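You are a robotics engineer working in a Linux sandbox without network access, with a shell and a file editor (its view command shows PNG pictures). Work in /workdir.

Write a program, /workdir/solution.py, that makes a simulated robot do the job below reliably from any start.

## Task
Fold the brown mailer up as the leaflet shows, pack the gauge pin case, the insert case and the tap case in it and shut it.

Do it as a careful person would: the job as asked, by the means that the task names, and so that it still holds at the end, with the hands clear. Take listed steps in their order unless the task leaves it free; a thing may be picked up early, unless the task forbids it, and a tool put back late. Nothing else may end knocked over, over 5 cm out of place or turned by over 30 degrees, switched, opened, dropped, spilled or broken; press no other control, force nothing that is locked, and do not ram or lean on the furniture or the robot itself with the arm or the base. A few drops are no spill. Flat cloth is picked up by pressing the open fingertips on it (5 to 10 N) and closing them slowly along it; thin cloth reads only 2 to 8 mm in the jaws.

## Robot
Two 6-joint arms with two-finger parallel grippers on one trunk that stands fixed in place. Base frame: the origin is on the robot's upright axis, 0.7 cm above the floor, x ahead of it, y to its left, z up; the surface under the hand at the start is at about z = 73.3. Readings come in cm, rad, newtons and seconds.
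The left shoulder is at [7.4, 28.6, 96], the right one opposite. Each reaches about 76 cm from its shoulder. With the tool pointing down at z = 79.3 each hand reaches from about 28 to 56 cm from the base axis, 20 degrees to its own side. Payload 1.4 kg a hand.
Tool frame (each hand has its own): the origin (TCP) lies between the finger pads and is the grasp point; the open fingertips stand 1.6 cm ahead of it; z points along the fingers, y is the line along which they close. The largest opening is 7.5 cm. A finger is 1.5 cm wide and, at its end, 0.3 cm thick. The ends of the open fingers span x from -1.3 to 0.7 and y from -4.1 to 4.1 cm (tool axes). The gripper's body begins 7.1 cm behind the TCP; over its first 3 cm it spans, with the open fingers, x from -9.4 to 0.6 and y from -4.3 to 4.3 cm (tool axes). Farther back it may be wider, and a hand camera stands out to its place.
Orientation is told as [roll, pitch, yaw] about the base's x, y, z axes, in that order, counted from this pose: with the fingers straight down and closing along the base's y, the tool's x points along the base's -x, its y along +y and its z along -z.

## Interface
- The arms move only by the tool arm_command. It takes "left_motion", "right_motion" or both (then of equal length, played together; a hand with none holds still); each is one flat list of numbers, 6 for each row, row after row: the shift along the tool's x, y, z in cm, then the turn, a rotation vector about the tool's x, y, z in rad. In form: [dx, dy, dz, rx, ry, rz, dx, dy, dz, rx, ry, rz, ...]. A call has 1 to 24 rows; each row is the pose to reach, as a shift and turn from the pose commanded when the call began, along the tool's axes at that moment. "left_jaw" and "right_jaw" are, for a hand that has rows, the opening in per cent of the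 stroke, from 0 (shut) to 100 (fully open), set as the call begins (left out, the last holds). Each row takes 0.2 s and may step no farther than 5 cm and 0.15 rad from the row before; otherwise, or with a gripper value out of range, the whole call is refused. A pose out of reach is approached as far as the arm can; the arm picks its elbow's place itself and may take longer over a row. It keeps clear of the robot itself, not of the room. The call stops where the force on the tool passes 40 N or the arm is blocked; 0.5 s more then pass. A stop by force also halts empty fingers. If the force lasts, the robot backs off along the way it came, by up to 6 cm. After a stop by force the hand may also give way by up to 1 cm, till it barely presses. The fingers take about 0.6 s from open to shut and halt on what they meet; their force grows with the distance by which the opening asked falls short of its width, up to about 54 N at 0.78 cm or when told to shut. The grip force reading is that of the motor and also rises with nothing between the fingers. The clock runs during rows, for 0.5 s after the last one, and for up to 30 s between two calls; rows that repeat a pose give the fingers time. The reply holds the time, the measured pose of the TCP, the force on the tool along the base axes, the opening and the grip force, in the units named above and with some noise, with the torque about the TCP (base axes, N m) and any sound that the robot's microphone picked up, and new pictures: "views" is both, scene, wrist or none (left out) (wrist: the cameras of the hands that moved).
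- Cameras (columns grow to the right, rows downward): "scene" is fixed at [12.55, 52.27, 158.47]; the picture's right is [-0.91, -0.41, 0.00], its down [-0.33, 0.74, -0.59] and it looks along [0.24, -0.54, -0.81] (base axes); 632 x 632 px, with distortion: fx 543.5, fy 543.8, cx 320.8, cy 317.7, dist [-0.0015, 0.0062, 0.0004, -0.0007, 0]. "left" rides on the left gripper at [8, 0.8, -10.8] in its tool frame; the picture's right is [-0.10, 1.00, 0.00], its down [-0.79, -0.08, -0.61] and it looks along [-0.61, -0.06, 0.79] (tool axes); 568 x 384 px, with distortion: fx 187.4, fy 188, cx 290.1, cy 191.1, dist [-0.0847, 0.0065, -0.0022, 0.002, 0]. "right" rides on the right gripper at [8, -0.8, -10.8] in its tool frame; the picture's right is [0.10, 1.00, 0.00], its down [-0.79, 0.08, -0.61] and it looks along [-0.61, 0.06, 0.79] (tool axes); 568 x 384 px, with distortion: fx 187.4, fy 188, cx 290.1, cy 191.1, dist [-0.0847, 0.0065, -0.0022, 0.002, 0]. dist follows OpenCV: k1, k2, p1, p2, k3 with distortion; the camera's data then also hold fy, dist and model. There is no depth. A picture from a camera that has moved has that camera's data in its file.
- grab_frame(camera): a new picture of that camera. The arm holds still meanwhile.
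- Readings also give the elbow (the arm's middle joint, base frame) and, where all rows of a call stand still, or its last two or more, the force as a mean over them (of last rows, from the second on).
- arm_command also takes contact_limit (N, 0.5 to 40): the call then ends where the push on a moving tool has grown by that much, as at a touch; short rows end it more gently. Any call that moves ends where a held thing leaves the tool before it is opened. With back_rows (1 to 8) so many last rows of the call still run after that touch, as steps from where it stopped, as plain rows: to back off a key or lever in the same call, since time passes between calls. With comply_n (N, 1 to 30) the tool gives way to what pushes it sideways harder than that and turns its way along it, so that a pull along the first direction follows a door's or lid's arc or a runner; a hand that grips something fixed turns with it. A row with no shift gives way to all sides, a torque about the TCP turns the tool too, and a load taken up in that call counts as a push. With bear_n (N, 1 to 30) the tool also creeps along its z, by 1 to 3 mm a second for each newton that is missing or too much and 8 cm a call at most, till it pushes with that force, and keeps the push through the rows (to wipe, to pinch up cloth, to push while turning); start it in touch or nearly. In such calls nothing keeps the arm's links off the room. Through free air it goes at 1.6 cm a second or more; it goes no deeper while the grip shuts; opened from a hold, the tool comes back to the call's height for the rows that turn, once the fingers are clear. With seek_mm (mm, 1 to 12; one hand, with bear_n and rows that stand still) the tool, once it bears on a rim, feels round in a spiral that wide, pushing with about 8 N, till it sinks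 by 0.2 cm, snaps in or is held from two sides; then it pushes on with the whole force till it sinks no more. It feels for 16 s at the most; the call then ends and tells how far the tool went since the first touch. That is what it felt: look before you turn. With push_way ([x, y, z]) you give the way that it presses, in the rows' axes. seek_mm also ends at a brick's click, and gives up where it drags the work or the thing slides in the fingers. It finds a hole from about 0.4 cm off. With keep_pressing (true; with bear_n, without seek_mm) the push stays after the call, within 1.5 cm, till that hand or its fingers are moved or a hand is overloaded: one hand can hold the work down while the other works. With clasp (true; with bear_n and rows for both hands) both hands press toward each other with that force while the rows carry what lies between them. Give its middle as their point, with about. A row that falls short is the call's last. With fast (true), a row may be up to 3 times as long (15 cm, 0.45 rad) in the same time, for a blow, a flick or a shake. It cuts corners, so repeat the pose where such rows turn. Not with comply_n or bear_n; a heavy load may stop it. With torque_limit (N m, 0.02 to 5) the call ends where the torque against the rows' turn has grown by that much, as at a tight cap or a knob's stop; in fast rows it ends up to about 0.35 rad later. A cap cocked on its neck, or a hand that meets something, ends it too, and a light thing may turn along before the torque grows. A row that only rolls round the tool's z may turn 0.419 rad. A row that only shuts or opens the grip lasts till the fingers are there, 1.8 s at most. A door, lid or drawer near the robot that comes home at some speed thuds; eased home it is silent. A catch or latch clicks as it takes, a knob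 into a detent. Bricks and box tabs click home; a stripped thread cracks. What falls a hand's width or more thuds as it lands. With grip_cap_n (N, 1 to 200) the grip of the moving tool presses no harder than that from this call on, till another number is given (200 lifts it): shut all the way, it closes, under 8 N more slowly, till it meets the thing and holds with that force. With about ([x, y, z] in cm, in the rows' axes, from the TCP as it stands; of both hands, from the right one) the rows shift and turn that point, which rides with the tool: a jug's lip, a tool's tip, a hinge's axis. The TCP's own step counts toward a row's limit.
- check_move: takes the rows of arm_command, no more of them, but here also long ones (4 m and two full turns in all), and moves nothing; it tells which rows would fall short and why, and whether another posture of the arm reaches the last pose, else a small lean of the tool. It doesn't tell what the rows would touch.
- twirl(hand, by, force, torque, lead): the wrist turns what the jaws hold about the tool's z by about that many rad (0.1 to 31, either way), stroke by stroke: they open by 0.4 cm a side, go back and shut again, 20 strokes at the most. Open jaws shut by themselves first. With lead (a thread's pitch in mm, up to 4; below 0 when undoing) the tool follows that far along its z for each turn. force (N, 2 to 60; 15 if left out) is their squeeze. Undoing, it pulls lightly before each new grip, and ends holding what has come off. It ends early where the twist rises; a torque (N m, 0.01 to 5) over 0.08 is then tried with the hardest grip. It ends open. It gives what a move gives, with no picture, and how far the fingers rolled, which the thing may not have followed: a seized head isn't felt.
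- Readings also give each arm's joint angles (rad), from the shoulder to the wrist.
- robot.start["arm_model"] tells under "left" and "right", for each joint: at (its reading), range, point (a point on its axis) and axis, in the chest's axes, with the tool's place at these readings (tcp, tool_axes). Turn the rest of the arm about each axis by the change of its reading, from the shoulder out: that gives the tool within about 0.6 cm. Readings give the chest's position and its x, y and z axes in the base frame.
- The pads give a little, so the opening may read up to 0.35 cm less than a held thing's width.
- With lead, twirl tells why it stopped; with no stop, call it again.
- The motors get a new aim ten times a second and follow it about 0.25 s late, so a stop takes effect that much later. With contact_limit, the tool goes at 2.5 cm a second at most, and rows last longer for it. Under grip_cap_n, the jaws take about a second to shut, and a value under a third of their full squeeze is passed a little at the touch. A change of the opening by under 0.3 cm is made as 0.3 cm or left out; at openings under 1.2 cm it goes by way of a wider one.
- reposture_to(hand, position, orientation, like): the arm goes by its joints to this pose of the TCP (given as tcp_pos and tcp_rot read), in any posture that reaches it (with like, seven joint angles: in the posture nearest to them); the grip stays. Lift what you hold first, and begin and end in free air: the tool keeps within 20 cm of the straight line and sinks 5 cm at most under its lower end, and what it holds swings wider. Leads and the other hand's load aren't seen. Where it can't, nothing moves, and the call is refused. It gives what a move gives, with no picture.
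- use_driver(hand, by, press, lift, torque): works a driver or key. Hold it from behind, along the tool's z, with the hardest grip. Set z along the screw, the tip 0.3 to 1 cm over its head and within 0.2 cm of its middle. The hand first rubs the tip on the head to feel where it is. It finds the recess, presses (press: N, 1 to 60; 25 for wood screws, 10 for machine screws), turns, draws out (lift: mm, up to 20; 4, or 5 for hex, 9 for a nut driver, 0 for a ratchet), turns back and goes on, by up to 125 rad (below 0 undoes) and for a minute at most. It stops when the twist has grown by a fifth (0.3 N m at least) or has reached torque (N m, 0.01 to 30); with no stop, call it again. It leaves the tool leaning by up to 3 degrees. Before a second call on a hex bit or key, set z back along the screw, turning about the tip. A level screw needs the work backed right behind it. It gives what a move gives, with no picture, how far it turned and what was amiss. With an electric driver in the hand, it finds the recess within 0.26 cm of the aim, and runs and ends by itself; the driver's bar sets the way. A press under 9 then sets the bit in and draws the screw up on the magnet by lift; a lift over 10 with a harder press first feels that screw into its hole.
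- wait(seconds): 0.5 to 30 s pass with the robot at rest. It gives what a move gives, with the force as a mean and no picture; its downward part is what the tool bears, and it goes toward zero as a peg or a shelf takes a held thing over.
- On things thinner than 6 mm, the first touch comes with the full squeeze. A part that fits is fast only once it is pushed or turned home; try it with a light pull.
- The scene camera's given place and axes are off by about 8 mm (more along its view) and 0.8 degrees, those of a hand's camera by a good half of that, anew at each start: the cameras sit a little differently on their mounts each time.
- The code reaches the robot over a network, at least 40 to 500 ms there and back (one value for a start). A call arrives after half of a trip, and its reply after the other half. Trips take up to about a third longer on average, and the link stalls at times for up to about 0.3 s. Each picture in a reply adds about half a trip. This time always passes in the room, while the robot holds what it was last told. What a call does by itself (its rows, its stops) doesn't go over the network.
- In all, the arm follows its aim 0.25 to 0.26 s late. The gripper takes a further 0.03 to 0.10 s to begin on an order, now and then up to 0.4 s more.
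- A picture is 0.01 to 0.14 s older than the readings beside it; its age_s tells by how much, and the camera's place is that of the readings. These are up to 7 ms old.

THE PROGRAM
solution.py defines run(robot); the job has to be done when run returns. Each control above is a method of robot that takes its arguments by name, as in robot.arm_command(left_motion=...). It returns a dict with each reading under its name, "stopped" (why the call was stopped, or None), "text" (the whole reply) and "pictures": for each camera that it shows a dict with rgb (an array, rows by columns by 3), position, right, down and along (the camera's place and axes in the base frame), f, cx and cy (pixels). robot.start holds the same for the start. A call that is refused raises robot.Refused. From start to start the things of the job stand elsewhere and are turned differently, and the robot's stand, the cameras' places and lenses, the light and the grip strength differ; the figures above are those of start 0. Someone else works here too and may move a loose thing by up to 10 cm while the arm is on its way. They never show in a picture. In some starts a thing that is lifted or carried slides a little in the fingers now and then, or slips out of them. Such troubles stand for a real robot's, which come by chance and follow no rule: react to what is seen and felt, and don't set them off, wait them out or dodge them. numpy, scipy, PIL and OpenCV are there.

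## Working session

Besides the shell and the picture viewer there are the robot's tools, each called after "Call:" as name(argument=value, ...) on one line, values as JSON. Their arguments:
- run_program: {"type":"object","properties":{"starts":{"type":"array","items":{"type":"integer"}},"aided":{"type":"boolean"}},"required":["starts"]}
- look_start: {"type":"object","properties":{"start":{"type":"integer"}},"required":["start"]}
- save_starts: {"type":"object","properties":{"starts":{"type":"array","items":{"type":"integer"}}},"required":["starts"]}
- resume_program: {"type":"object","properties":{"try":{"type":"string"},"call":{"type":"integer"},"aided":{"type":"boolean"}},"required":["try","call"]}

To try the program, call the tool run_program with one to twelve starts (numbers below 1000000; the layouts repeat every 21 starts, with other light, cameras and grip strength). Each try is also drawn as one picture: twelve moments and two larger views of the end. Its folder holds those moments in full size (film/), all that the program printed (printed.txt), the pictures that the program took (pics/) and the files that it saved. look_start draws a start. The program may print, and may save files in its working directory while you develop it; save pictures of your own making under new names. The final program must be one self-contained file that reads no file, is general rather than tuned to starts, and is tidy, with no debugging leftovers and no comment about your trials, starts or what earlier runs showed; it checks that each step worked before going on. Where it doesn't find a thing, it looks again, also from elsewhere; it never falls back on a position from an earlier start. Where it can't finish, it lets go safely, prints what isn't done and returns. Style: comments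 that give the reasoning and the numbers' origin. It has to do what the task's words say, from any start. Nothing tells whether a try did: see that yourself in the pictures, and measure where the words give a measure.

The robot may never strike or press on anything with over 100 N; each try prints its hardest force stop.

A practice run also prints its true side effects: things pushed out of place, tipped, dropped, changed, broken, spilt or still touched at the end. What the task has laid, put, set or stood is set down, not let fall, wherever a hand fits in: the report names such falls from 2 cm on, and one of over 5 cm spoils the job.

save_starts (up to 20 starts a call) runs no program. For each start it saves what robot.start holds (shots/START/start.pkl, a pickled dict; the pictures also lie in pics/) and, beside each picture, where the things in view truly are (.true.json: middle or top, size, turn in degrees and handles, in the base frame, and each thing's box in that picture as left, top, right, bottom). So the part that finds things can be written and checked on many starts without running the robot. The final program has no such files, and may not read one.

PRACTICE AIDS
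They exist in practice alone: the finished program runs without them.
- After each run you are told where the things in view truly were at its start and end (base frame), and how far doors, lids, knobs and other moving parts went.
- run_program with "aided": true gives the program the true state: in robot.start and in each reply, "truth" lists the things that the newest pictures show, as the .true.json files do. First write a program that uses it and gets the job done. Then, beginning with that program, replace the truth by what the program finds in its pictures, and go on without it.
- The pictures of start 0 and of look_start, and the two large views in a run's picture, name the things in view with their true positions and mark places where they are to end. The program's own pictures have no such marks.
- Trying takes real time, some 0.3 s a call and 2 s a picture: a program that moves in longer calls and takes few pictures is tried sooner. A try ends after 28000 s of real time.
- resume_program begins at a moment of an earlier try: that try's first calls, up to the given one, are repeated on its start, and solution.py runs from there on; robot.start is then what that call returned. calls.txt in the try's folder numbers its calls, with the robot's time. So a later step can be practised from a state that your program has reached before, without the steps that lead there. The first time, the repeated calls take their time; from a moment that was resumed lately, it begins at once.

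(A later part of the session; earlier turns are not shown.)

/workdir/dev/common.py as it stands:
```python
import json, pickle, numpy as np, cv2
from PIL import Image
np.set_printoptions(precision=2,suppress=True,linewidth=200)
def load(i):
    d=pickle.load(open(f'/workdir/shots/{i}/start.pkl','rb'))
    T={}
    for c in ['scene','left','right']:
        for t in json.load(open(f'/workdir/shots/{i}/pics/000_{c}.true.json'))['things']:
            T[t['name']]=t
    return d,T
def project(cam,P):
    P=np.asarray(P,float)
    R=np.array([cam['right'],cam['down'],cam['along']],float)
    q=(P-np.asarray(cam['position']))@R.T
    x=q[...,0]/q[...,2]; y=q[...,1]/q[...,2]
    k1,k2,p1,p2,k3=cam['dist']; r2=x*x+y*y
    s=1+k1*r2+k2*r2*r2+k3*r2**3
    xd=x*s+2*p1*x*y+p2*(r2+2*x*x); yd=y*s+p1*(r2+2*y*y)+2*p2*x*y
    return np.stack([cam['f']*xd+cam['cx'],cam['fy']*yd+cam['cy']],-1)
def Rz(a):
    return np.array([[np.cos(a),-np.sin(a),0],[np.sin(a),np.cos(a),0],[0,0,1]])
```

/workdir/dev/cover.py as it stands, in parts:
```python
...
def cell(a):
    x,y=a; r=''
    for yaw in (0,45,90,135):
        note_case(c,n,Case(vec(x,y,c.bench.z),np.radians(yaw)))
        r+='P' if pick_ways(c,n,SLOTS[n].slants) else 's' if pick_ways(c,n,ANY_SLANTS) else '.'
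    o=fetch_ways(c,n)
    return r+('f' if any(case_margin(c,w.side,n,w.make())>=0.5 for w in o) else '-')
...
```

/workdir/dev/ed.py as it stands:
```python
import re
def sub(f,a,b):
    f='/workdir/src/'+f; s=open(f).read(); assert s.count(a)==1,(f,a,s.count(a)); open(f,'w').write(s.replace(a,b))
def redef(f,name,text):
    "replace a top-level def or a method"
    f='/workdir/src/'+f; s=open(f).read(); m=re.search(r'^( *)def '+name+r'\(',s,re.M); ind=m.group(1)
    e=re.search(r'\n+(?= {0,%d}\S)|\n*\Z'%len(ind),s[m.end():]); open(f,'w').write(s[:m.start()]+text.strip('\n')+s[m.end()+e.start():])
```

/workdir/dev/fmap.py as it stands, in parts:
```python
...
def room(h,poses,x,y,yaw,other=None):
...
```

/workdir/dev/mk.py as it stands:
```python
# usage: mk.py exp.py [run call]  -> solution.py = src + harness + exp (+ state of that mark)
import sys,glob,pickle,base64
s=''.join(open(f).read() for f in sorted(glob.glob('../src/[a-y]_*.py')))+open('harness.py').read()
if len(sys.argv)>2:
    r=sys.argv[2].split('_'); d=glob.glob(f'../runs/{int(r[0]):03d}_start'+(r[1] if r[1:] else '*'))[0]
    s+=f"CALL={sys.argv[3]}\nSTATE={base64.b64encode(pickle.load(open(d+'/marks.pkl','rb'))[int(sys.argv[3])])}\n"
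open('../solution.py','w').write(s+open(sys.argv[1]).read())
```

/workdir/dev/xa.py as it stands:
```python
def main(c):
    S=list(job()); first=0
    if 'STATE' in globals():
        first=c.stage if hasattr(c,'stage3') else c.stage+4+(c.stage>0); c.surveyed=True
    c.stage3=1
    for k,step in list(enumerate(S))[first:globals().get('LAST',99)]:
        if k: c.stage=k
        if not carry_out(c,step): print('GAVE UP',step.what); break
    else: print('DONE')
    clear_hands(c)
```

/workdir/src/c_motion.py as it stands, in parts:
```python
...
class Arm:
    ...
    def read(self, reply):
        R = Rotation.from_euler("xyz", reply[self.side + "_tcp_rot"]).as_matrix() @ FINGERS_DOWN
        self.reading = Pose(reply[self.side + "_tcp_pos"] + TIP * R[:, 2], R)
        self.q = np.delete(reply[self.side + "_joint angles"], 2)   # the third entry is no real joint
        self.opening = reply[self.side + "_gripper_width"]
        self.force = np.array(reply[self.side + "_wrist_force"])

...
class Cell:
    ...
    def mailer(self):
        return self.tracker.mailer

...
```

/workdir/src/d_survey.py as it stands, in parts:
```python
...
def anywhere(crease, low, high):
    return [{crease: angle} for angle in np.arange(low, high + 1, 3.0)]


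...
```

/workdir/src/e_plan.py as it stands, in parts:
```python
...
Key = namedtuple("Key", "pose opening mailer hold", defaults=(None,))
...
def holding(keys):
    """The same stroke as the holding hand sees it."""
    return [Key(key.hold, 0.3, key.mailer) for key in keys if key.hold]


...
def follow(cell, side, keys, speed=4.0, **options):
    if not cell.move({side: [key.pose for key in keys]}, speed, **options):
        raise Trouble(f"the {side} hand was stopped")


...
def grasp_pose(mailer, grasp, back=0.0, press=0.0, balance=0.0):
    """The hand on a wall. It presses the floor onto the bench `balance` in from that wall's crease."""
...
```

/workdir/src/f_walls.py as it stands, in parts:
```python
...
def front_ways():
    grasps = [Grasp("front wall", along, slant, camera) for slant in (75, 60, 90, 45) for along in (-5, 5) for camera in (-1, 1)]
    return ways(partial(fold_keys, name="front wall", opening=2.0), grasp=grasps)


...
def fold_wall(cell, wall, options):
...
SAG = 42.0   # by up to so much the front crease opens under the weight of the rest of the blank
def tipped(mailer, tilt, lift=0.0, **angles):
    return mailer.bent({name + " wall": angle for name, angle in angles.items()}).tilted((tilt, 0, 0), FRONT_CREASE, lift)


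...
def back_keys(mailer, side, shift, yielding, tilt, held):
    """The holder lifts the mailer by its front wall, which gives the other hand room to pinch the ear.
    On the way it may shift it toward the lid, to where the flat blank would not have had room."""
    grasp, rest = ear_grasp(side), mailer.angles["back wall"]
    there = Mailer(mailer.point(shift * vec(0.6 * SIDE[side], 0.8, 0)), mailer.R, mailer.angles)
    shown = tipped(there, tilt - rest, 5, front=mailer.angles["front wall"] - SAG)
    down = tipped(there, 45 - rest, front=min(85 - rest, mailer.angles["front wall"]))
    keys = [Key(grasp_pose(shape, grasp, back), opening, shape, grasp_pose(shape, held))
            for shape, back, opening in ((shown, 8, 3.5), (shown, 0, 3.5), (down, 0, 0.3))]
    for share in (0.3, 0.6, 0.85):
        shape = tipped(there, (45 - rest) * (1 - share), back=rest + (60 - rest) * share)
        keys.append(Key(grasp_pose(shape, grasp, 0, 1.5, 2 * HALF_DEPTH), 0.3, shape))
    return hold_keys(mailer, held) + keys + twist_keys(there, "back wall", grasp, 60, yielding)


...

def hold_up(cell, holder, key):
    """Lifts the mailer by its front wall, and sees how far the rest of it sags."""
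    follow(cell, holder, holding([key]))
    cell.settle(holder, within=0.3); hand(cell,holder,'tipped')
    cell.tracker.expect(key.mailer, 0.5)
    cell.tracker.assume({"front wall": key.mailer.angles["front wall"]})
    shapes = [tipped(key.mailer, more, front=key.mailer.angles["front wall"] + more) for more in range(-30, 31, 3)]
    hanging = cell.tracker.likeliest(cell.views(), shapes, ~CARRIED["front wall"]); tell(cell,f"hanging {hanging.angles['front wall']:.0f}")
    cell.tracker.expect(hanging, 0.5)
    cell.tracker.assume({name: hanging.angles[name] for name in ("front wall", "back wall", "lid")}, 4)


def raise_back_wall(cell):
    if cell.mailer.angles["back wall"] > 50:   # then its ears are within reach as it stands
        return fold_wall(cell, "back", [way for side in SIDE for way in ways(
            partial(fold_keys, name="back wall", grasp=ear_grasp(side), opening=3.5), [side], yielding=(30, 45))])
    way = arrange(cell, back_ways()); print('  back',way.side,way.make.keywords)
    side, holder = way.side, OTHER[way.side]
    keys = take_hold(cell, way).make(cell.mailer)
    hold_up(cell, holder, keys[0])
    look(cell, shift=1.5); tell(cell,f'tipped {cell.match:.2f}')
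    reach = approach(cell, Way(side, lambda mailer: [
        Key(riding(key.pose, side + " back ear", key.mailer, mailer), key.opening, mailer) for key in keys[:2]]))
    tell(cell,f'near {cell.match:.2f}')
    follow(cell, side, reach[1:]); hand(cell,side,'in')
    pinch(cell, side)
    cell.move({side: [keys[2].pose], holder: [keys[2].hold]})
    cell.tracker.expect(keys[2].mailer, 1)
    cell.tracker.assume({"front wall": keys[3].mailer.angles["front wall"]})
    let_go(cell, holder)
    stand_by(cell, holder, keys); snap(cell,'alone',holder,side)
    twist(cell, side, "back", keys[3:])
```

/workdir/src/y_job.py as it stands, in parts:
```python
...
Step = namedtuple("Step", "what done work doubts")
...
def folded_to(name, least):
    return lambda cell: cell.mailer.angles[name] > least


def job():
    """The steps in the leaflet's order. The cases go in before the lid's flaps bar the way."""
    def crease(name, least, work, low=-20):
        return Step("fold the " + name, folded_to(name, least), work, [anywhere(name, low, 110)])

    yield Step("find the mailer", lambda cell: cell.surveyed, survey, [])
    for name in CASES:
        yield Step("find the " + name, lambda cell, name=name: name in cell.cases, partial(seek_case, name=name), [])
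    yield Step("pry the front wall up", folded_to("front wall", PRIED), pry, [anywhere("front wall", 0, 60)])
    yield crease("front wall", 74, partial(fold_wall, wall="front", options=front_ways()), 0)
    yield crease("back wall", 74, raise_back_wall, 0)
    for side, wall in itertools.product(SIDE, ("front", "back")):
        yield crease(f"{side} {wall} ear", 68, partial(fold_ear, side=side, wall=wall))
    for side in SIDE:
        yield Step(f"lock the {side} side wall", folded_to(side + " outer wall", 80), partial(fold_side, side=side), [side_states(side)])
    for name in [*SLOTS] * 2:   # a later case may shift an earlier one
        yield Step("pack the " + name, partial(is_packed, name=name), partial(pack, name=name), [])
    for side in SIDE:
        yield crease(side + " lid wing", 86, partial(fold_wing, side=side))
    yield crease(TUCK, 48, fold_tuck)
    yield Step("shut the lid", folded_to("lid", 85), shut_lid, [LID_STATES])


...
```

View /workdir/tmp/a.png

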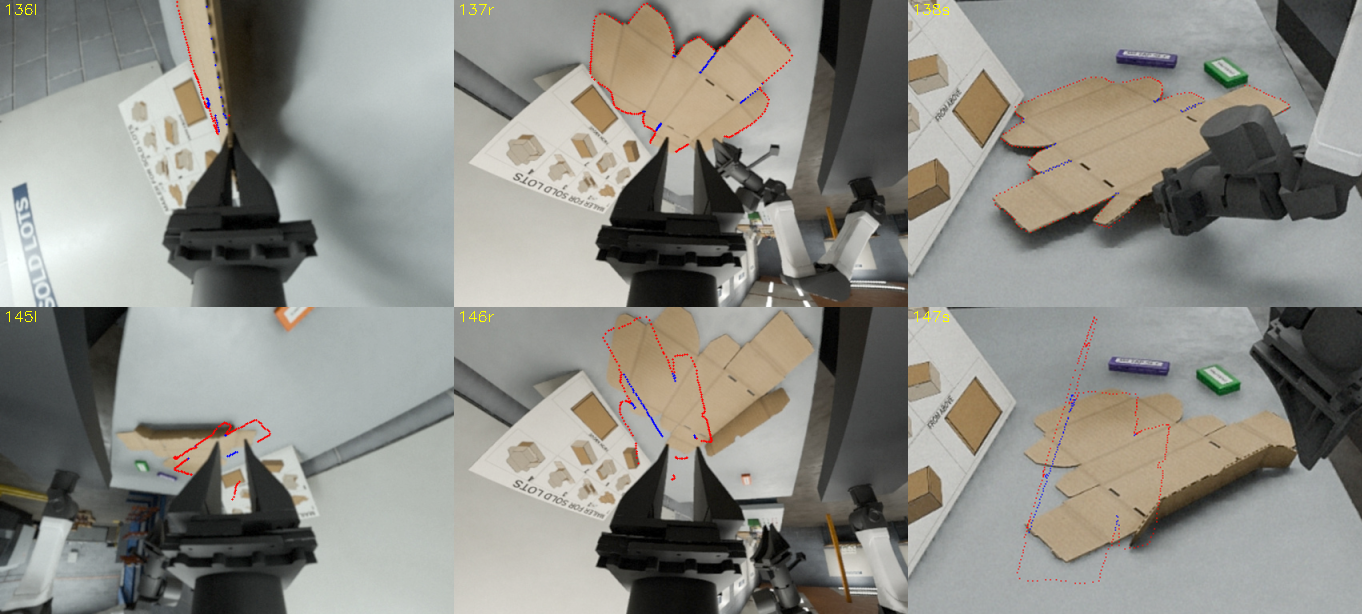

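```bash
cd /workdir/dev; cat > /tmp/e.py <<'EOF'
exec(open('ed.py').read())
sub('f_walls.py','''    On the way it may shift it toward the lid, to where the flat blank would not have had room."""''','''    Once it is up it may shift it toward the lid, to where the flat blank would not have had room."""''')
sub('f_walls.py','''    shown = tipped(there, tilt - rest, 5, front=mailer.angles["front wall"] - SAG)
''','''    raised, shown = (tipped(shape, tilt - rest, 5, front=mailer.angles["front wall"] - SAG) for shape in (mailer, there))
''')
sub('f_walls.py','''    keys = [Key(grasp_pose(shape, grasp, back), opening, shape, grasp_pose(shape, held))
            for shape, back, opening in ((shown, 8, 3.5), (shown, 0, 3.5), (down, 0, 0.3))]''','''    keys = [Key(None, 0, raised, grasp_pose(raised, held))]
    keys += [Key(grasp_pose(shape, grasp, back), opening, shape, grasp_pose(shape, held))
             for shape, back, opening in ((shown, 8, 3.5), (shown, 0, 3.5), (down, 0, 0.3))]''')
sub('f_walls.py','''def hold_up(cell, holder, key):
    """Lifts the mailer by its front wall, and sees how far the rest of it sags."""
    follow(cell, holder, holding([key]))
''','''def hold_up(cell, holder, keys):
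    """Lifts the mailer by its front wall, and sees how far the rest of it sags."""
    key = keys[-1]
    follow(cell, holder, keys)
''')
sub('f_walls.py','''    hold_up(cell, holder, keys[0])''','''    hold_up(cell, holder, holding(way.make(cell.mailer))[3:5])''')
sub('f_walls.py','''def raise_back_wall(cell):
''','''def raise_back_wall(cell):
    if cell.mailer.angles["front wall"] < 72:   # a failed try has bent it open
        fold_wall(cell, "front", front_ways())
''')
sub('y_job.py','''    yield crease("back wall", 74, raise_back_wall, 0)
''','''    yield Step("fold the back wall", folded_to("back wall", 74), raise_back_wall,
               [anywhere("front wall", 30, 100), anywhere("back wall", 0, 110)])
''')
EOF
python3 /tmp/e.py; cat dryall.sh; cat ../src/g_sides.py ../src/i_lid.py
```

```text
# dry-runs the given layouts, two at a time
cd /workdir/dev; for i in "$@"; do echo $i; done | xargs -P2 -I{} sh -c 'OMP_NUM_THREADS=1 OPENBLAS_NUM_THREADS=1 timeout 120 python3 dry.py {} > ../tmp/err{}.txt 2>&1'
for i in "$@"; do echo "$i: drags $(grep -c '^  drag' ../tmp/d$i/out.txt) carries $(grep -c '^  carry' ../tmp/d$i/out.txt) picks $(grep -c '^  pick' ../tmp/d$i/out.txt) $(grep edge ../tmp/d$i/out.txt) $(tail -2 ../tmp/d$i/out.txt | tr '\n' ' ')"; grep -B1 TROUBLE ../tmp/d$i/out.txt | grep -v '^--' | paste - - | uniq -c | cut -c1-220; cat ../tmp/err$i.txt | tail -3; done


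# ------------------------------------------------------------------ the ears and side walls

def holds(side):
    """Where the other hand may hold the front wall, well away from the working one."""
    s = SIDE[side]
    return [Grasp("front wall", 5.0 * s, slant, camera * s) for slant, camera in ((60, 1), (45, 1), (110, -1))]


def hem_keys(mailer, flap, hand, top):
    """Folds a flap far over with little load on the rest of the mailer. With the jaws open, one
    finger sweeps it past the upright and moves in over it; the jaws then shut on flap and parent,
    till the flap stands at `top` degrees. hand(angle) gives the point of the crease that the
    finger circles and, in the floor's axes, the hand's axes."""
    parent, outward = PANELS[flap][:2]
    opening, inward, start = 5.3, 3.0, mailer.angles[flap]
    gap = inward * np.tan(np.radians(180 - top)) + 2 * HALF_CARD

    def key(out, over, angle, jaws=opening, back=0.0):
        """out and over place the leading finger's pad, at the corner that is 0.35 ahead of its tip."""
        at, R = hand(angle)
        R = mailer.R @ R
        leading = R[:, 1] * np.sign(R[:, 1] @ mailer.frames[parent][1][:, 2])
        tip = mailer.point(at + (out + 0.35) * outward + over * UP, parent) - jaws / 2 * leading - back * R[:, 2]
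        return Key(Pose(tip, R), jaws, mailer.bent({flap: max(angle, start)}))

    behind = 5 * sind(min(start, -10)) - 1.4
    keys = [key(4.2, behind, -30, back=3), key(4.2, behind, -30)]
    keys += [key(4.15 * cosd(angle), 4.15 * sind(angle) - 0.4, angle) for angle in (0, 30, 60, 90)]
    keys += [key(-2, 3.5, 120), key(-inward, 3, 130), key(-inward, gap - HALF_CARD, top, gap), key(-inward, 3, 130)]
    return keys + [key(1.5, 3, 90), key(3, 3, 90, back=4)]


def hem(cell, way, flap):
    side = way.side
    keys = approach(cell, way, flap)
    follow(cell, side, keys[1:-4])
    cell.settle(side, within=0.25); hand(cell,side,'over')
    follow(cell, side, keys[-4:-3], 1, jaws={side: keys[-4].opening}, grip_cap_n=15)
    cell.wait(DWELL); hand(cell,side,'squeezed'); snap(cell,'squeezed',side)
    follow(cell, side, keys[-3:], 6, jaws={side: keys[-1].opening})
    expect_rest(cell, keys[-4].mailer)


def with_hold(keys, mailer, held):
    return hold_keys(mailer, held) + [key._replace(hold=grasp_pose(squared(key.mailer), held)) for key in keys]


def ear_keys(mailer, side, wall, camera, roll, held):
    """The sweep goes by the ear's lower corner. Pushed higher up, the ear would tip its wall over
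    and jam on the side wall."""
    s, up, shape = SIDE[side], PANELS[wall + " wall"].outward, squared(mailer)
    # The fingers' heels have to clear the side wall and the bench, and the wrist the lid's wing.
    course = {"front": ((1.7, 1.25, 1.5, 3.1), (54, 53, 52, 44)), "back": ((2.2, 1.55, 1.5, 2.8), (56, 55, 52, 39))}[wall]
    dip = 3 * max(cosd(shape.angles[wall + " wall"]), 0)   # the sweep starts 3 behind a wall that may lean

    def hand(angle):
        height, slant = (np.interp(angle, (-30, 0, 50, 110), values) for values in course)
        height += np.interp(angle, (-30, 0), (dip, 0))
        return (vec(-9.5 * s, 0, 0) + (HALF_DEPTH + height) * up,
                axes((s * cosd(slant), 0, -sind(slant)), (0, -roll, camera)))

    return with_hold(hem_keys(shape, f"{side} {wall} ear", hand, 148), mailer, held)


def ear_ways(side, wall):
    return sided_ways(partial(ear_keys, wall=wall), side, camera=(1, -1), roll=(0, 0.15), held=holds(side))


def side_fold(side, outer, top, inner):
    return {side + " outer wall": outer, side + " wall top": top, side + " inner wall": inner}


LOCKED = (89.6, 86, 93)   # the tabs bottom out before the wall's top is quite level


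def side_states(side):
    """A side wall is either locked or has sprung back."""
    sprung = [side_fold(side, outer, 0.6 * roll, roll) for outer in range(0, 61, 6) for roll in (0, 20, 45, 65)]
    return sprung + [side_fold(side, *LOCKED)]


def side_keys(mailer, side, lean, held):
    """The holder rolls the mailer so that a finger gets under the inner wall. That finger lifts the
    outer wall against the ears, rolls the inner wall over them and pushes it down. The tabs then
    ride on the floor; the jaws clamp both walls and roll inward, which shears the inner one home."""
    s = SIDE[side]

    def key(shape, tip, steep, opening=0.0, press=0.0, torque=0.0, finger=1):
        """The tip is that of the leading finger (1) or of the trailing one (-1)."""
        fingers = cosd(lean) * vec(s * cosd(steep), 0, -sind(steep)) + vec(0, sind(lean), 0)
        middle = tip - finger * opening / 2 * vec(s * sind(steep), 0, cosd(steep))
        return Key(mailer.pose(middle, fingers, (0, -1, 0), -press * UP, (0, s * torque, 0)), opening, shape)

    def pushing(fold, wall, along, *hand, **more):
        shape = mailer.bent(fold)
        return key(shape, (shape.point((-along * s, -1, -0.4), side + wall) - mailer.p) @ mailer.R, *hand, **more)

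    if mailer.angles[side + " inner wall"] < 25:
        flat = mailer.angles[side + " outer wall"] < 12
        rolled = mailer.tilted((0, 9 * s * flat, 0), (HALF_WIDTH * s, 0, 0))
        keys = [key(rolled, vec(-24.5 * s, -1, 1.8), 38), key(rolled, vec(-19 * s, -1, 1.3), 38)]
        keys += [pushing(side_fold(side, outer, outer / 6, outer / 6), " inner wall", 19.3, max(38, 0.9 * outer))
                 for outer in (18, 36, 54, 72, 90)]
        keys += [pushing(side_fold(side, 90, roll, roll), " inner wall", 19.3, 90, 4.5, press)
                 for roll, press in ((32, 1), (45, 4), (57, 4))]
    else:
        # A wall that has sprung open again is pushed up by the trailing finger.
        start = mailer.angles[side + " outer wall"]
        keys = [pushing({side + " outer wall": outer}, " outer wall", 14.3, 45, 5.5, finger=-1)
                for outer in np.linspace(max(start - 20, 15), 90, 4)]
        keys[0] = keys[0]._replace(mailer=mailer)
        keys += [pushing(side_fold(side, 90, 60, 65), " outer wall", 13.8, 70, 5.5, 2, finger=-1)]
    done = mailer.bent(side_fold(side, *LOCKED))
    keys += [key(done, vec(-10.05 * s, -1, z), 90, opening, press, finger=-1)
             for z, opening, press in ((3.2, 4.5, 3), (2.8, 3.0, 2), (3.3, 1.6, 0))]
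    # Three layers are 0.9 thick; asked for 0.75, the jaws press with some 30 N.
    keys += [key(done, vec(-9.85 * s, -1, 3.3), steep, 0.75, press, torque, finger=-1)
             for steep, press, torque in ((90, 0, 0), (103, 9, 110))]
    keys += [key(done, vec(-10.95 * s, -1, z), 90, 3.0, finger=-1) for z in (3.3, 8.5)]
    return with_hold(keys, mailer, held)


def side_ways(side):
    return sided_ways(side_keys, side, lean=(25, 35), held=holds(side))


def draw_up_keys(mailer, side, slant, camera, held):
    """A back wall that leans back lifts its ears, which then jam the side wall's top. The open jaws
    go astride the lid's wing and draw it forward till the ears stand on the floor."""
    s, wing = SIDE[side], side + " lid wing"
    R = mailer.R @ axes((s * cosd(slant), 0, -sind(slant)), (0, 0, camera))
    standing = mailer.bent({"back wall": 89})
    drawn = mailer.bent({"back wall": 93, "lid": mailer.angles["lid"] + 7, wing: mailer.angles[wing] + 7})

    def key(shape, ahead=0.0, back=0.0):
        return Key(Pose(shape.point((-11.8 * s, 17, ahead), wing) - back * R[:, 2], R), 6.0, shape)

    return with_hold([key(mailer, 0, 5), key(mailer), key(drawn, 2.8), key(standing), key(standing, 0, 5)], mailer, held)


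def draw_up_ways(side):
    return sided_ways(draw_up_keys, side, slant=(45, 60), camera=(1, -1), held=holds(side))


def draw_up_back_wall(cell):
    way = arrange(cell, draw_up_ways("left") + draw_up_ways("right")); print('  draw up',way.make.keywords)
    keys = approach(cell, take_hold(cell, way), way.side + " lid wing")
    follow(cell, way.side, keys[1:3])
    cell.wait(2); hand(cell,way.side,'drawn'); snap(cell,'drawn')
    follow(cell, way.side, keys[3:], 3)
    let_go(cell, OTHER[way.side])
    cell.tracker.assume({"back wall": 88, "lid": cell.mailer.angles["lid"] + 3}, 4)
    look(cell, shift=1.5); tell(cell,f'{cell.match:.2f}')


def later_strokes():
    return [options for side in SIDE for options in (ear_ways(side, "front"), ear_ways(side, "back"), side_ways(side))]


def fold_ear(cell, side, wall):
    way = arrange(cell, ear_ways(side, wall), *later_strokes()); print('  ear',side,way.make.keywords)
    hem(cell, take_hold(cell, way), f"{side} {wall} ear")
    let_go(cell, OTHER[side])
    cell.tracker.assume({name: min(cell.mailer.angles[name], 87) for name in ("front wall", "back wall")}, 4)
    look(cell, anywhere(f"{side} {wall} ear", -32, 120), shift=1.5); tell(cell,f'{cell.match:.2f}')


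def work_jaws(cell, side, keys, speed=3.0):
    """Follows keys with their openings. The robot stops when card slips in the jaws; here it is meant to."""
    for opening, run in itertools.groupby(keys, lambda key: round(key.opening, 2)):
        path = [key.pose for key in run]
        for attempt in range(4):
            if cell.move({side: path + path[-1:] * 2}, speed, {side: opening}, grip_cap_n=200):
                break
            if "left the tool" not in cell.reply["text"]:
                raise Trouble(f"the {side} hand was stopped")
            path = path[np.argmin([apart(pose, cell.pose(side))[0] for pose in path]):]
        hand(cell,side); snap(cell,f'grip {cell.reply[side+"_grasp_force"]}',side)


def fold_side(cell, side):
    if cell.mailer.angles[OTHER[side] + " outer wall"] < 80:
        arrange(cell, side_ways(side))
        draw_up_back_wall(cell)
    way = arrange(cell, side_ways(side)); print('  side',side,way.make.keywords)
    holder, clicks = OTHER[side], cell.clicks
    keys = approach(cell, take_hold(cell, way))
    level = cell.arms[holder].goal
    cell.move({holder: [riding(level, "floor", cell.mailer, keys[0].mailer)]})
    cell.settle(holder, within=0.2)
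    follow(cell, side, keys[1:2])
    cell.move({side: [keys[2].pose], holder: [level]}, 4)
    cell.tracker.assume(side_fold(side, *LOCKED), 1)
    work_jaws(cell, side, keys[3:-5])
    loose, clamped, rolled = keys[-5:-2]
    for effort in (1.0, 1.3, 1.6):
        harder = rolled._replace(pose=between(clamped.pose, rolled.pose, effort))
        with suppress(Trouble):   # where the robot stops, it has pressed as hard as it may
            work_jaws(cell, side, [loose, *[clamped] * 5, *[harder] * 4])
        # The jaws open as the load comes off: rolling back in their grip would draw the tabs out.
        work_jaws(cell, side, [keys[-2]._replace(opening=2.4)], 8)
        if cell.clicks > clicks:
            break
    work_jaws(cell, side, keys[-1:])
    let_go(cell, holder)
    cell.tracker.assume({"front wall": 89.5, "back wall": 88.5}, 1)
    look(cell, *[side_states(side)] * (cell.clicks == clicks), shift=1.5); tell(cell,f'{cell.match:.2f}')


# ------------------------------------------------------------------ the lid

TUCK = "tuck flap"
# The flap is either free or held by the front wall.
LID_STATES = [{"lid": lid, TUCK: tuck} for lid in range(-5, 92, 4) for tuck in (48, 66, 179 - lid) if tuck < 112]


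def wring(cell, side, keys):
    """Pinches card at the second key, folds it, and lets it come back by the last four."""
    follow(cell, side, keys[1:2])
    cell.settle(side, within=0.3)
    pinch(cell, side)
    follow(cell, side, keys[2:-4], 6)
    cell.wait(DWELL); hand(cell,side,'top'); snap(cell,'top',side,OTHER[side],'scene')
    follow(cell, side, keys[-4:-1], 7)
    withdraw(cell, side, 4.5, keys[-1].opening)
    expect_rest(cell, keys[-5].mailer)


def wing_keys(mailer, side, lean, top=160):
    """Pinches a wing from above and turns it against the lid. The hand presses the mailer onto the
    bench the harder the farther it turns, so that the mailer does not turn along."""
    name, s = side + " lid wing", SIDE[side]
    fingers = vec(s * sind(lean), -cosd(lean), 0)

    def key(angle, opening, back=0.0, press=0.0):
        shape = mailer.bent({name: angle, TUCK: mailer.angles[TUCK] - np.interp(angle, (115, top), (0, 35))})
        pose = shape.pose(vec(-12.3 * s, 17.5, 0) - back * fingers, fingers, (-s, 0, 0), panel=name)
        lever = mailer.point((-np.interp(angle, (0, 90, top), (10, 6.5, 4)) * s, HALF_DEPTH, 0)) - pose.p
        return Key(Pose(pose.p, pose.R, -press * UP, np.cross(lever, -press * UP)), opening, shape)

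    # The wrist cannot follow a wing that is bent back; the jaws go astride it as if it were not.
    start = max(mailer.angles[name], 0)
    bent_back = mailer.point((-12.3 * s, 17.5, 0), name) - key(start, 0).pose.p
    keys = [Key(shifted(key(start, 0, back).pose, bent_back), 3.2, mailer) for back in (4, 0)]
    keys += [key(angle, 0.3, press=np.interp(angle, (40, 90, 130), (3, 6, 12))) for angle in np.linspace(start, top, 9)[1:]]
    return keys + [key(130, 0.3), key(100, 0.3), key(94, 2.2), key(94, 2.2, 4)]


def wing_ways(side):
    return sided_ways(wing_keys, side, lean=(42,))


def fold_wing(cell, side):
    way = arrange(cell, wing_ways(side)); print('  wing',way.side,way.make.keywords)
    stand_by(cell, OTHER[side], way.make(cell.mailer))
    wring(cell, side, approach(cell, way, side + " lid wing"))
    cell.tracker.assume({"lid": cell.mailer.angles["lid"], TUCK: -5}, 6)
    look(cell, anywhere(side + " lid wing", -20, 120), shift=2); tell(cell,f'{cell.match:.2f}')


def tuck_keys(mailer, side, slant, sway, held):
    """Pinches the flap from the side and turns it forward, while the lid sways back. It is to rest
    well short of square: only then does it press on the front wall and keep the lid shut."""
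    s, lid, tuck = SIDE[side], mailer.angles["lid"], mailer.angles[TUCK]
    fingers = vec(s * cosd(slant), -sind(slant), 0)

    def key(lid, tuck, opening, back=0.0):
        shape = mailer.bent({"lid": lid, TUCK: tuck})
        tip = vec(-4.1 * s, PANELS[TUCK].crease + 2.9, 0) - back * fingers   # so the fingers pass the wing
        return Key(shape.pose(tip, fingers, (0, -1, 0), panel=TUCK), opening, shape)

    keys = [key(lid, tuck, 3.0, 5), key(lid, tuck, 3.0)]
    keys += [key(*angles, 0.3) for angles in np.linspace((lid, tuck), (-sway, 123), 6)[1:]]
    return with_hold(keys + [key(-20, 85, 0.3), key(10, 61, 0.3), key(-6, 68, 2.6), key(-6, 68, 2.6, 5)], mailer, held)


def tuck_ways():
    return [way for side in SIDE for way in sided_ways(tuck_keys, side, sway=(38, 48), slant=(48, 56), held=holds(side))]


def fold_tuck(cell):
    way = arrange(cell, tuck_ways(), lid_ways()); print('  tuck',way.make.keywords)
    wring(cell, way.side, approach(cell, take_hold(cell, way)))
    let_go(cell, OTHER[way.side])
    cell.tracker.assume({"lid": -6}, 6)
    look(cell, anywhere(TUCK, 0, 100), anywhere(way.side + " lid wing", 69, 96), shift=1.5); tell(cell,f'{cell.match:.2f}')


def nudge_keys(mailer, side, slant, camera):
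    """A folded wing that has been brushed stays where it was left. Under 85 degrees it lands on
    the side wall, so a fingertip pushes it well in, from where it springs back to square."""
    name, s = side + " lid wing", SIDE[side]
    R = mailer.R @ axes((s * cosd(slant), 0, -sind(slant)), (0, 0, camera))
    return [Key(Pose(mailer.bent({name: angle}).point((-12.5 * s, 17.8, 0), name), R), 0,
                mailer.bent({name: max(angle, 90)})) for angle in (40, 80, 120, 80, 40)]


def nudge_wing(cell, side):
    way = arrange(cell, sided_ways(nudge_keys, side, slant=(35, 50), camera=(1, -1))); print('  nudge',way.make.keywords)
    stand_by(cell, OTHER[side], way.make(cell.mailer))
    follow(cell, side, approach(cell, way)[1:])
    cell.tracker.assume({side + " lid wing": 89})


def lid_keys(mailer, camera, lean, firm, tucked=118):
    """One fingertip on the flap draws the lid forward. The other lands on the lid, and the jaws bend the
    flap till its edge passes inside the front wall (104 degrees at least). That finger then shuts the lid."""
    crease, start = PANELS[TUCK].crease, (mailer.angles["lid"], mailer.angles[TUCK])

    def key(shape, tip, finger, tilt, opening, press=0.0, inward=0.0):
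        """The tip is that of the front finger (-1) or of the back one (1); they point `tilt` to the back."""
        lid = shape.angles["lid"]
        push = inward * vec(0, sind(lid), -cosd(lid)) - press * vec(0, cosd(lid), sind(lid))
        fingers = cosd(lean) * vec(0, sind(tilt), -cosd(tilt)) - vec(camera * sind(lean), 0, 0)
        middle = tip - finger * opening / 2 * vec(0, cosd(tilt), sind(tilt)) - 0.5 * abs(sind(lean)) * fingers
        return Key(mailer.pose(middle, fingers, (camera, 0, 0), push), opening, shape)

    def touches(lid, tuck):
        shape = mailer.bent({"lid": lid, TUCK: tuck})
        points = [shape.point((0, crease + along, -HALF_CARD), panel) for along, panel in ((3.5, TUCK), (-3.5, "lid"))]
        return shape, *((points - mailer.p) @ mailer.R)

    def astride(lid, tuck, press=0.0, inward=0.0, lift=0.0):
        shape, front, back = touches(lid, tuck)
        return key(shape, front + lift * UP, -1, max(lid + tuck / 2 - 90, -5), norm(back - front), press, inward)

    def on_lid(lid, tilt, opening, press=0.0):
        shape, _, back = touches(lid, 180 - lid)
        return key(shape, back, 1, tilt, opening, press)

    # Without a firm push toward the hinge, the jaws would squeeze the corner out instead of bending it.
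    keys = [astride(*start, lift=3)] + [astride(*values) for values in np.linspace((*start, 0, 0), (30, 92, 2, 0.6 * firm), 4)]
    keys += [astride(32, 105, 2, firm)] + [astride(33, tucked, 2, firm)] * 4
    keys += [astride(45, tucked, 2, 2), astride(57, tucked, 2, 1), astride(75, tucked, 3)]
    keys += [on_lid(79, 25, 4.2, 4), on_lid(83, 10, 4.9, 4), on_lid(86, 0, 5.8, 5), on_lid(90, 0, 5.8, 9)]
    return keys + [keys[-1]._replace(pose=shifted(keys[-1].pose, 4 * UP))]


def lid_ways(firm=3.5):
    return ways(lid_keys, lean=(0, 20, -20), camera=(1, -1), firm=[firm])


def shut_lid(cell):
    for attempt in range(4 * (cell.mailer.angles["lid"] < 15)):
        arrange(cell, lid_ways())
        if not tidy(cell):
            break
    for side in SIDE:
        if cell.mailer.angles["lid"] < 35 and (cell.failures % 2 or cell.mailer.angles[side + " lid wing"] < 85):
            with suppress(Trouble):
                nudge_wing(cell, side)
    way = arrange(cell, lid_ways(3.5 + 0.5 * cell.failures)); print('  lid',way.side,way.make.keywords)
    side = way.side
    stand_by(cell, OTHER[side], way.make(cell.mailer))
    keys = approach(cell, way)
    work_jaws(cell, side, keys[1:-7]); snap(cell,'squeezed',OTHER[side],'scene')
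    # Half shut, the lid has hardly taken a set yet. A hand that is off its course by now tells
    # that a wing has caught or that the flap has slipped.
    if norm(((cell.pose(side).p - keys[-8].pose.p) @ cell.mailer.R)[1:]) > 1 + 0.15 * cell.failures:
        work_jaws(cell, side, keys[4::-1])
        raise Trouble("the lid's flaps would not go in")
    work_jaws(cell, side, keys[-7:-1])
    cell.wait(DWELL)
    follow(cell, side, keys[-1:])
    cell.tracker.assume({"lid": 90, TUCK: 90}, 3); snap(cell,'up')
    stand_by(cell, side)
    # On a shut mailer so many edges run side by side that the panels' shades tell more than a fit.
    cell.tracker.choose(look(cell, LID_STATES, shift=1.5), LID_STATES); tell(cell,f'{cell.match:.2f}')
```

```bash
cd /workdir/dev; python3 mk.py xa.py; sh dryall.sh 9 4 7 13 6 10 0 2 1 15 2>&1 | grep -v "would not go in" | cut -c1-200
```

```text
9: drags 1 carries 1 picks 9   edge 18.5 0.09 leaflet 56.0 GAVE UP fold the left front ear == MARK 178 end t 364.50000000000017 cpu 87 
      8 fold the left front ear: the left hand has missed the insert case	TROUBLE 18 ['carry_out', 'fold_ear', 'arrange', 'carry', 'make_room', 'pick_up']
4: drags 1 carries 0 picks 9   edge 17.0 0.06 leaflet 59.0 GAVE UP fold the back wall == MARK 126 end t 259.20000000000016 cpu 39 
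      8 fold the back wall: the left hand has missed the insert case	TROUBLE 18 ['carry_out', 'raise_back_wall', 'arrange', 'carry', 'make_room', 'pick_up']
7: drags 1 carries 3 picks 9   edge 17.5 -0.06 leaflet 65.0 GAVE UP pack the gauge pin case == MARK 392 end t 721.8000000000006 cpu 43 
      8 pack the gauge pin case: the right hand has missed the gauge pin case	TROUBLE 13 ['carry_out', 'pack', 'picks_for_packing', 'pick_up']
13: drags 0 carries 0 picks 8   edge 16.5 -0.03 leaflet 63.0 GAVE UP pry the front wall up == MARK 87 end t 212.3000000000001 cpu 20 
      8 pry the front wall up: the left hand has missed the insert case	TROUBLE 18 ['carry_out', 'pry', 'arrange', 'drag', 'make_room', 'pick_up']
6: drags 1 carries 1 picks 9   edge 17.0 -0.03 leaflet 64.0 GAVE UP fold the left front ear == MARK 164 end t 295.7000000000003 cpu 79 
      8 fold the left front ear: the right hand has missed the gauge pin case	TROUBLE 18 ['carry_out', 'fold_ear', 'arrange', 'carry', 'make_room', 'pick_up']
10: drags 1 carries 1 picks 9   edge 19.5 0.06 leaflet 66.0 GAVE UP fold the left front ear == MARK 164 end t 334.90000000000015 cpu 83 
      8 fold the left front ear: the right hand has missed the gauge pin case	TROUBLE 18 ['carry_out', 'fold_ear', 'arrange', 'carry', 'make_room', 'pick_up']
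0: drags 1 carries 1 picks 12   edge 22.5 0.0 leaflet 69.0 GAVE UP pack the gauge pin case == MARK 353 end t 644.0999999999992 cpu 23 
      4 fold the right front ear: the right hand has missed the gauge pin case	TROUBLE 15 ['carry_out', 'fold_ear', 'arrange', 'make_room', 'pick_up']
      8 pack the gauge pin case: the right hand has missed the gauge pin case	TROUBLE 13 ['carry_out', 'pack', 'picks_for_packing', 'pick_up']
2: drags 0 carries 0 picks 8   edge 20.5 -0.03 leaflet 72.0 GAVE UP fold the back wall == MARK 103 end t 213.09999999999994 cpu 47 
      8 fold the back wall: the right hand has missed the gauge pin case	TROUBLE 18 ['carry_out', 'raise_back_wall', 'arrange', 'carry', 'make_room', 'pick_up']
1: drags 1 carries 0 picks 8   edge 23.5 -0.12 leaflet 69.0 GAVE UP fold the left front ear == MARK 137 end t 255.60000000000008 cpu 56 
      8 fold the left front ear: the right hand has missed the gauge pin case	TROUBLE 18 ['carry_out', 'fold_ear', 'arrange', 'carry', 'make_room', 'pick_up']
15: drags 1 carries 2 picks 9   edge 27.5 -0.09 leaflet 77.0 GAVE UP lock the right side wall == MARK 312 end t 578.3999999999996 cpu 25 
      8 lock the right side wall: the right hand has missed the gauge pin case	TROUBLE 15 ['carry_out', 'fold_side', 'arrange', 'make_room', 'pick_up']
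```

```bash
cd /workdir/dev; grep -n "width\|pick_up\|pinch" dry.py | cut -c1-260
```

```text
21:            if h+'_jaw' in k: e[h+'_gripper_width']=max({CASE_GRIP:2.5,16:5.5}.get(k.get('grip_cap_n'),.26),k[h+'_jaw']*.075)
31:            for sg in (1,-1): cv2.fillConvexPoly(im,cv2.convexHull(np.int32(16*v.project(a.p+((vec((0.55,0.03,0),(0.55,0.2,0),(0.6,0.65,-2.4),(-2.8,0,-2.4),(-0.7,0,-0.15))+[0,s.d[camera+'_gripper_width']/2,0])*[1,sg,1])@a.R.T))),(30,30,30),cv2.LINE_AA,4)
```

```bash
cd /workdir/dev; sed -i 's/CASE_GRIP:2.5/CASE_GRIP:1.9/' dry.py; sh dryall.sh 9 4 7 13 6 10 0 2 1 15 2>&1 | grep -v "would not go in" | cut -c1-200
```

```text
9: drags 1 carries 6 picks 5   edge 18.5 0.09 leaflet 56.0 DONE == MARK 539 end t 1049.099999999999 cpu 50 
4: drags 1 carries 6 picks 5   edge 17.0 0.06 leaflet 59.0 DONE == MARK 543 end t 1075.699999999999 cpu 41 
7: drags 1 carries 7 picks 5   edge 17.5 -0.06 leaflet 65.0 DONE == MARK 561 end t 1084.4999999999986 cpu 52 
13: drags 1 carries 7 picks 6   edge 16.5 -0.03 leaflet 63.0 DONE == MARK 524 end t 1020.9999999999993 cpu 51 
6: drags 1 carries 6 picks 6   edge 17.0 -0.03 leaflet 64.0 DONE == MARK 515 end t 986.8999999999992 cpu 46 
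10: drags 1 carries 6 picks 5   edge 19.5 0.06 leaflet 66.0 DONE == MARK 503 end t 972.0999999999992 cpu 51 
0: drags 1 carries 6 picks 4   edge 22.5 0.0 leaflet 69.0 DONE == MARK 497 end t 957.4999999999991 cpu 34 
2: drags 0 carries 6 picks 6   edge 20.5 -0.03 leaflet 72.0 DONE == MARK 509 end t 961.2999999999986 cpu 47 
1: drags 1 carries 8 picks 5   edge 23.5 -0.12 leaflet 69.0 DONE == MARK 560 end t 1096.1999999999987 cpu 35 
15: drags 1 carries 8 picks 5   edge 27.5 -0.09 leaflet 77.0 DONE == MARK 566 end t 1107.999999999998 cpu 35 
```

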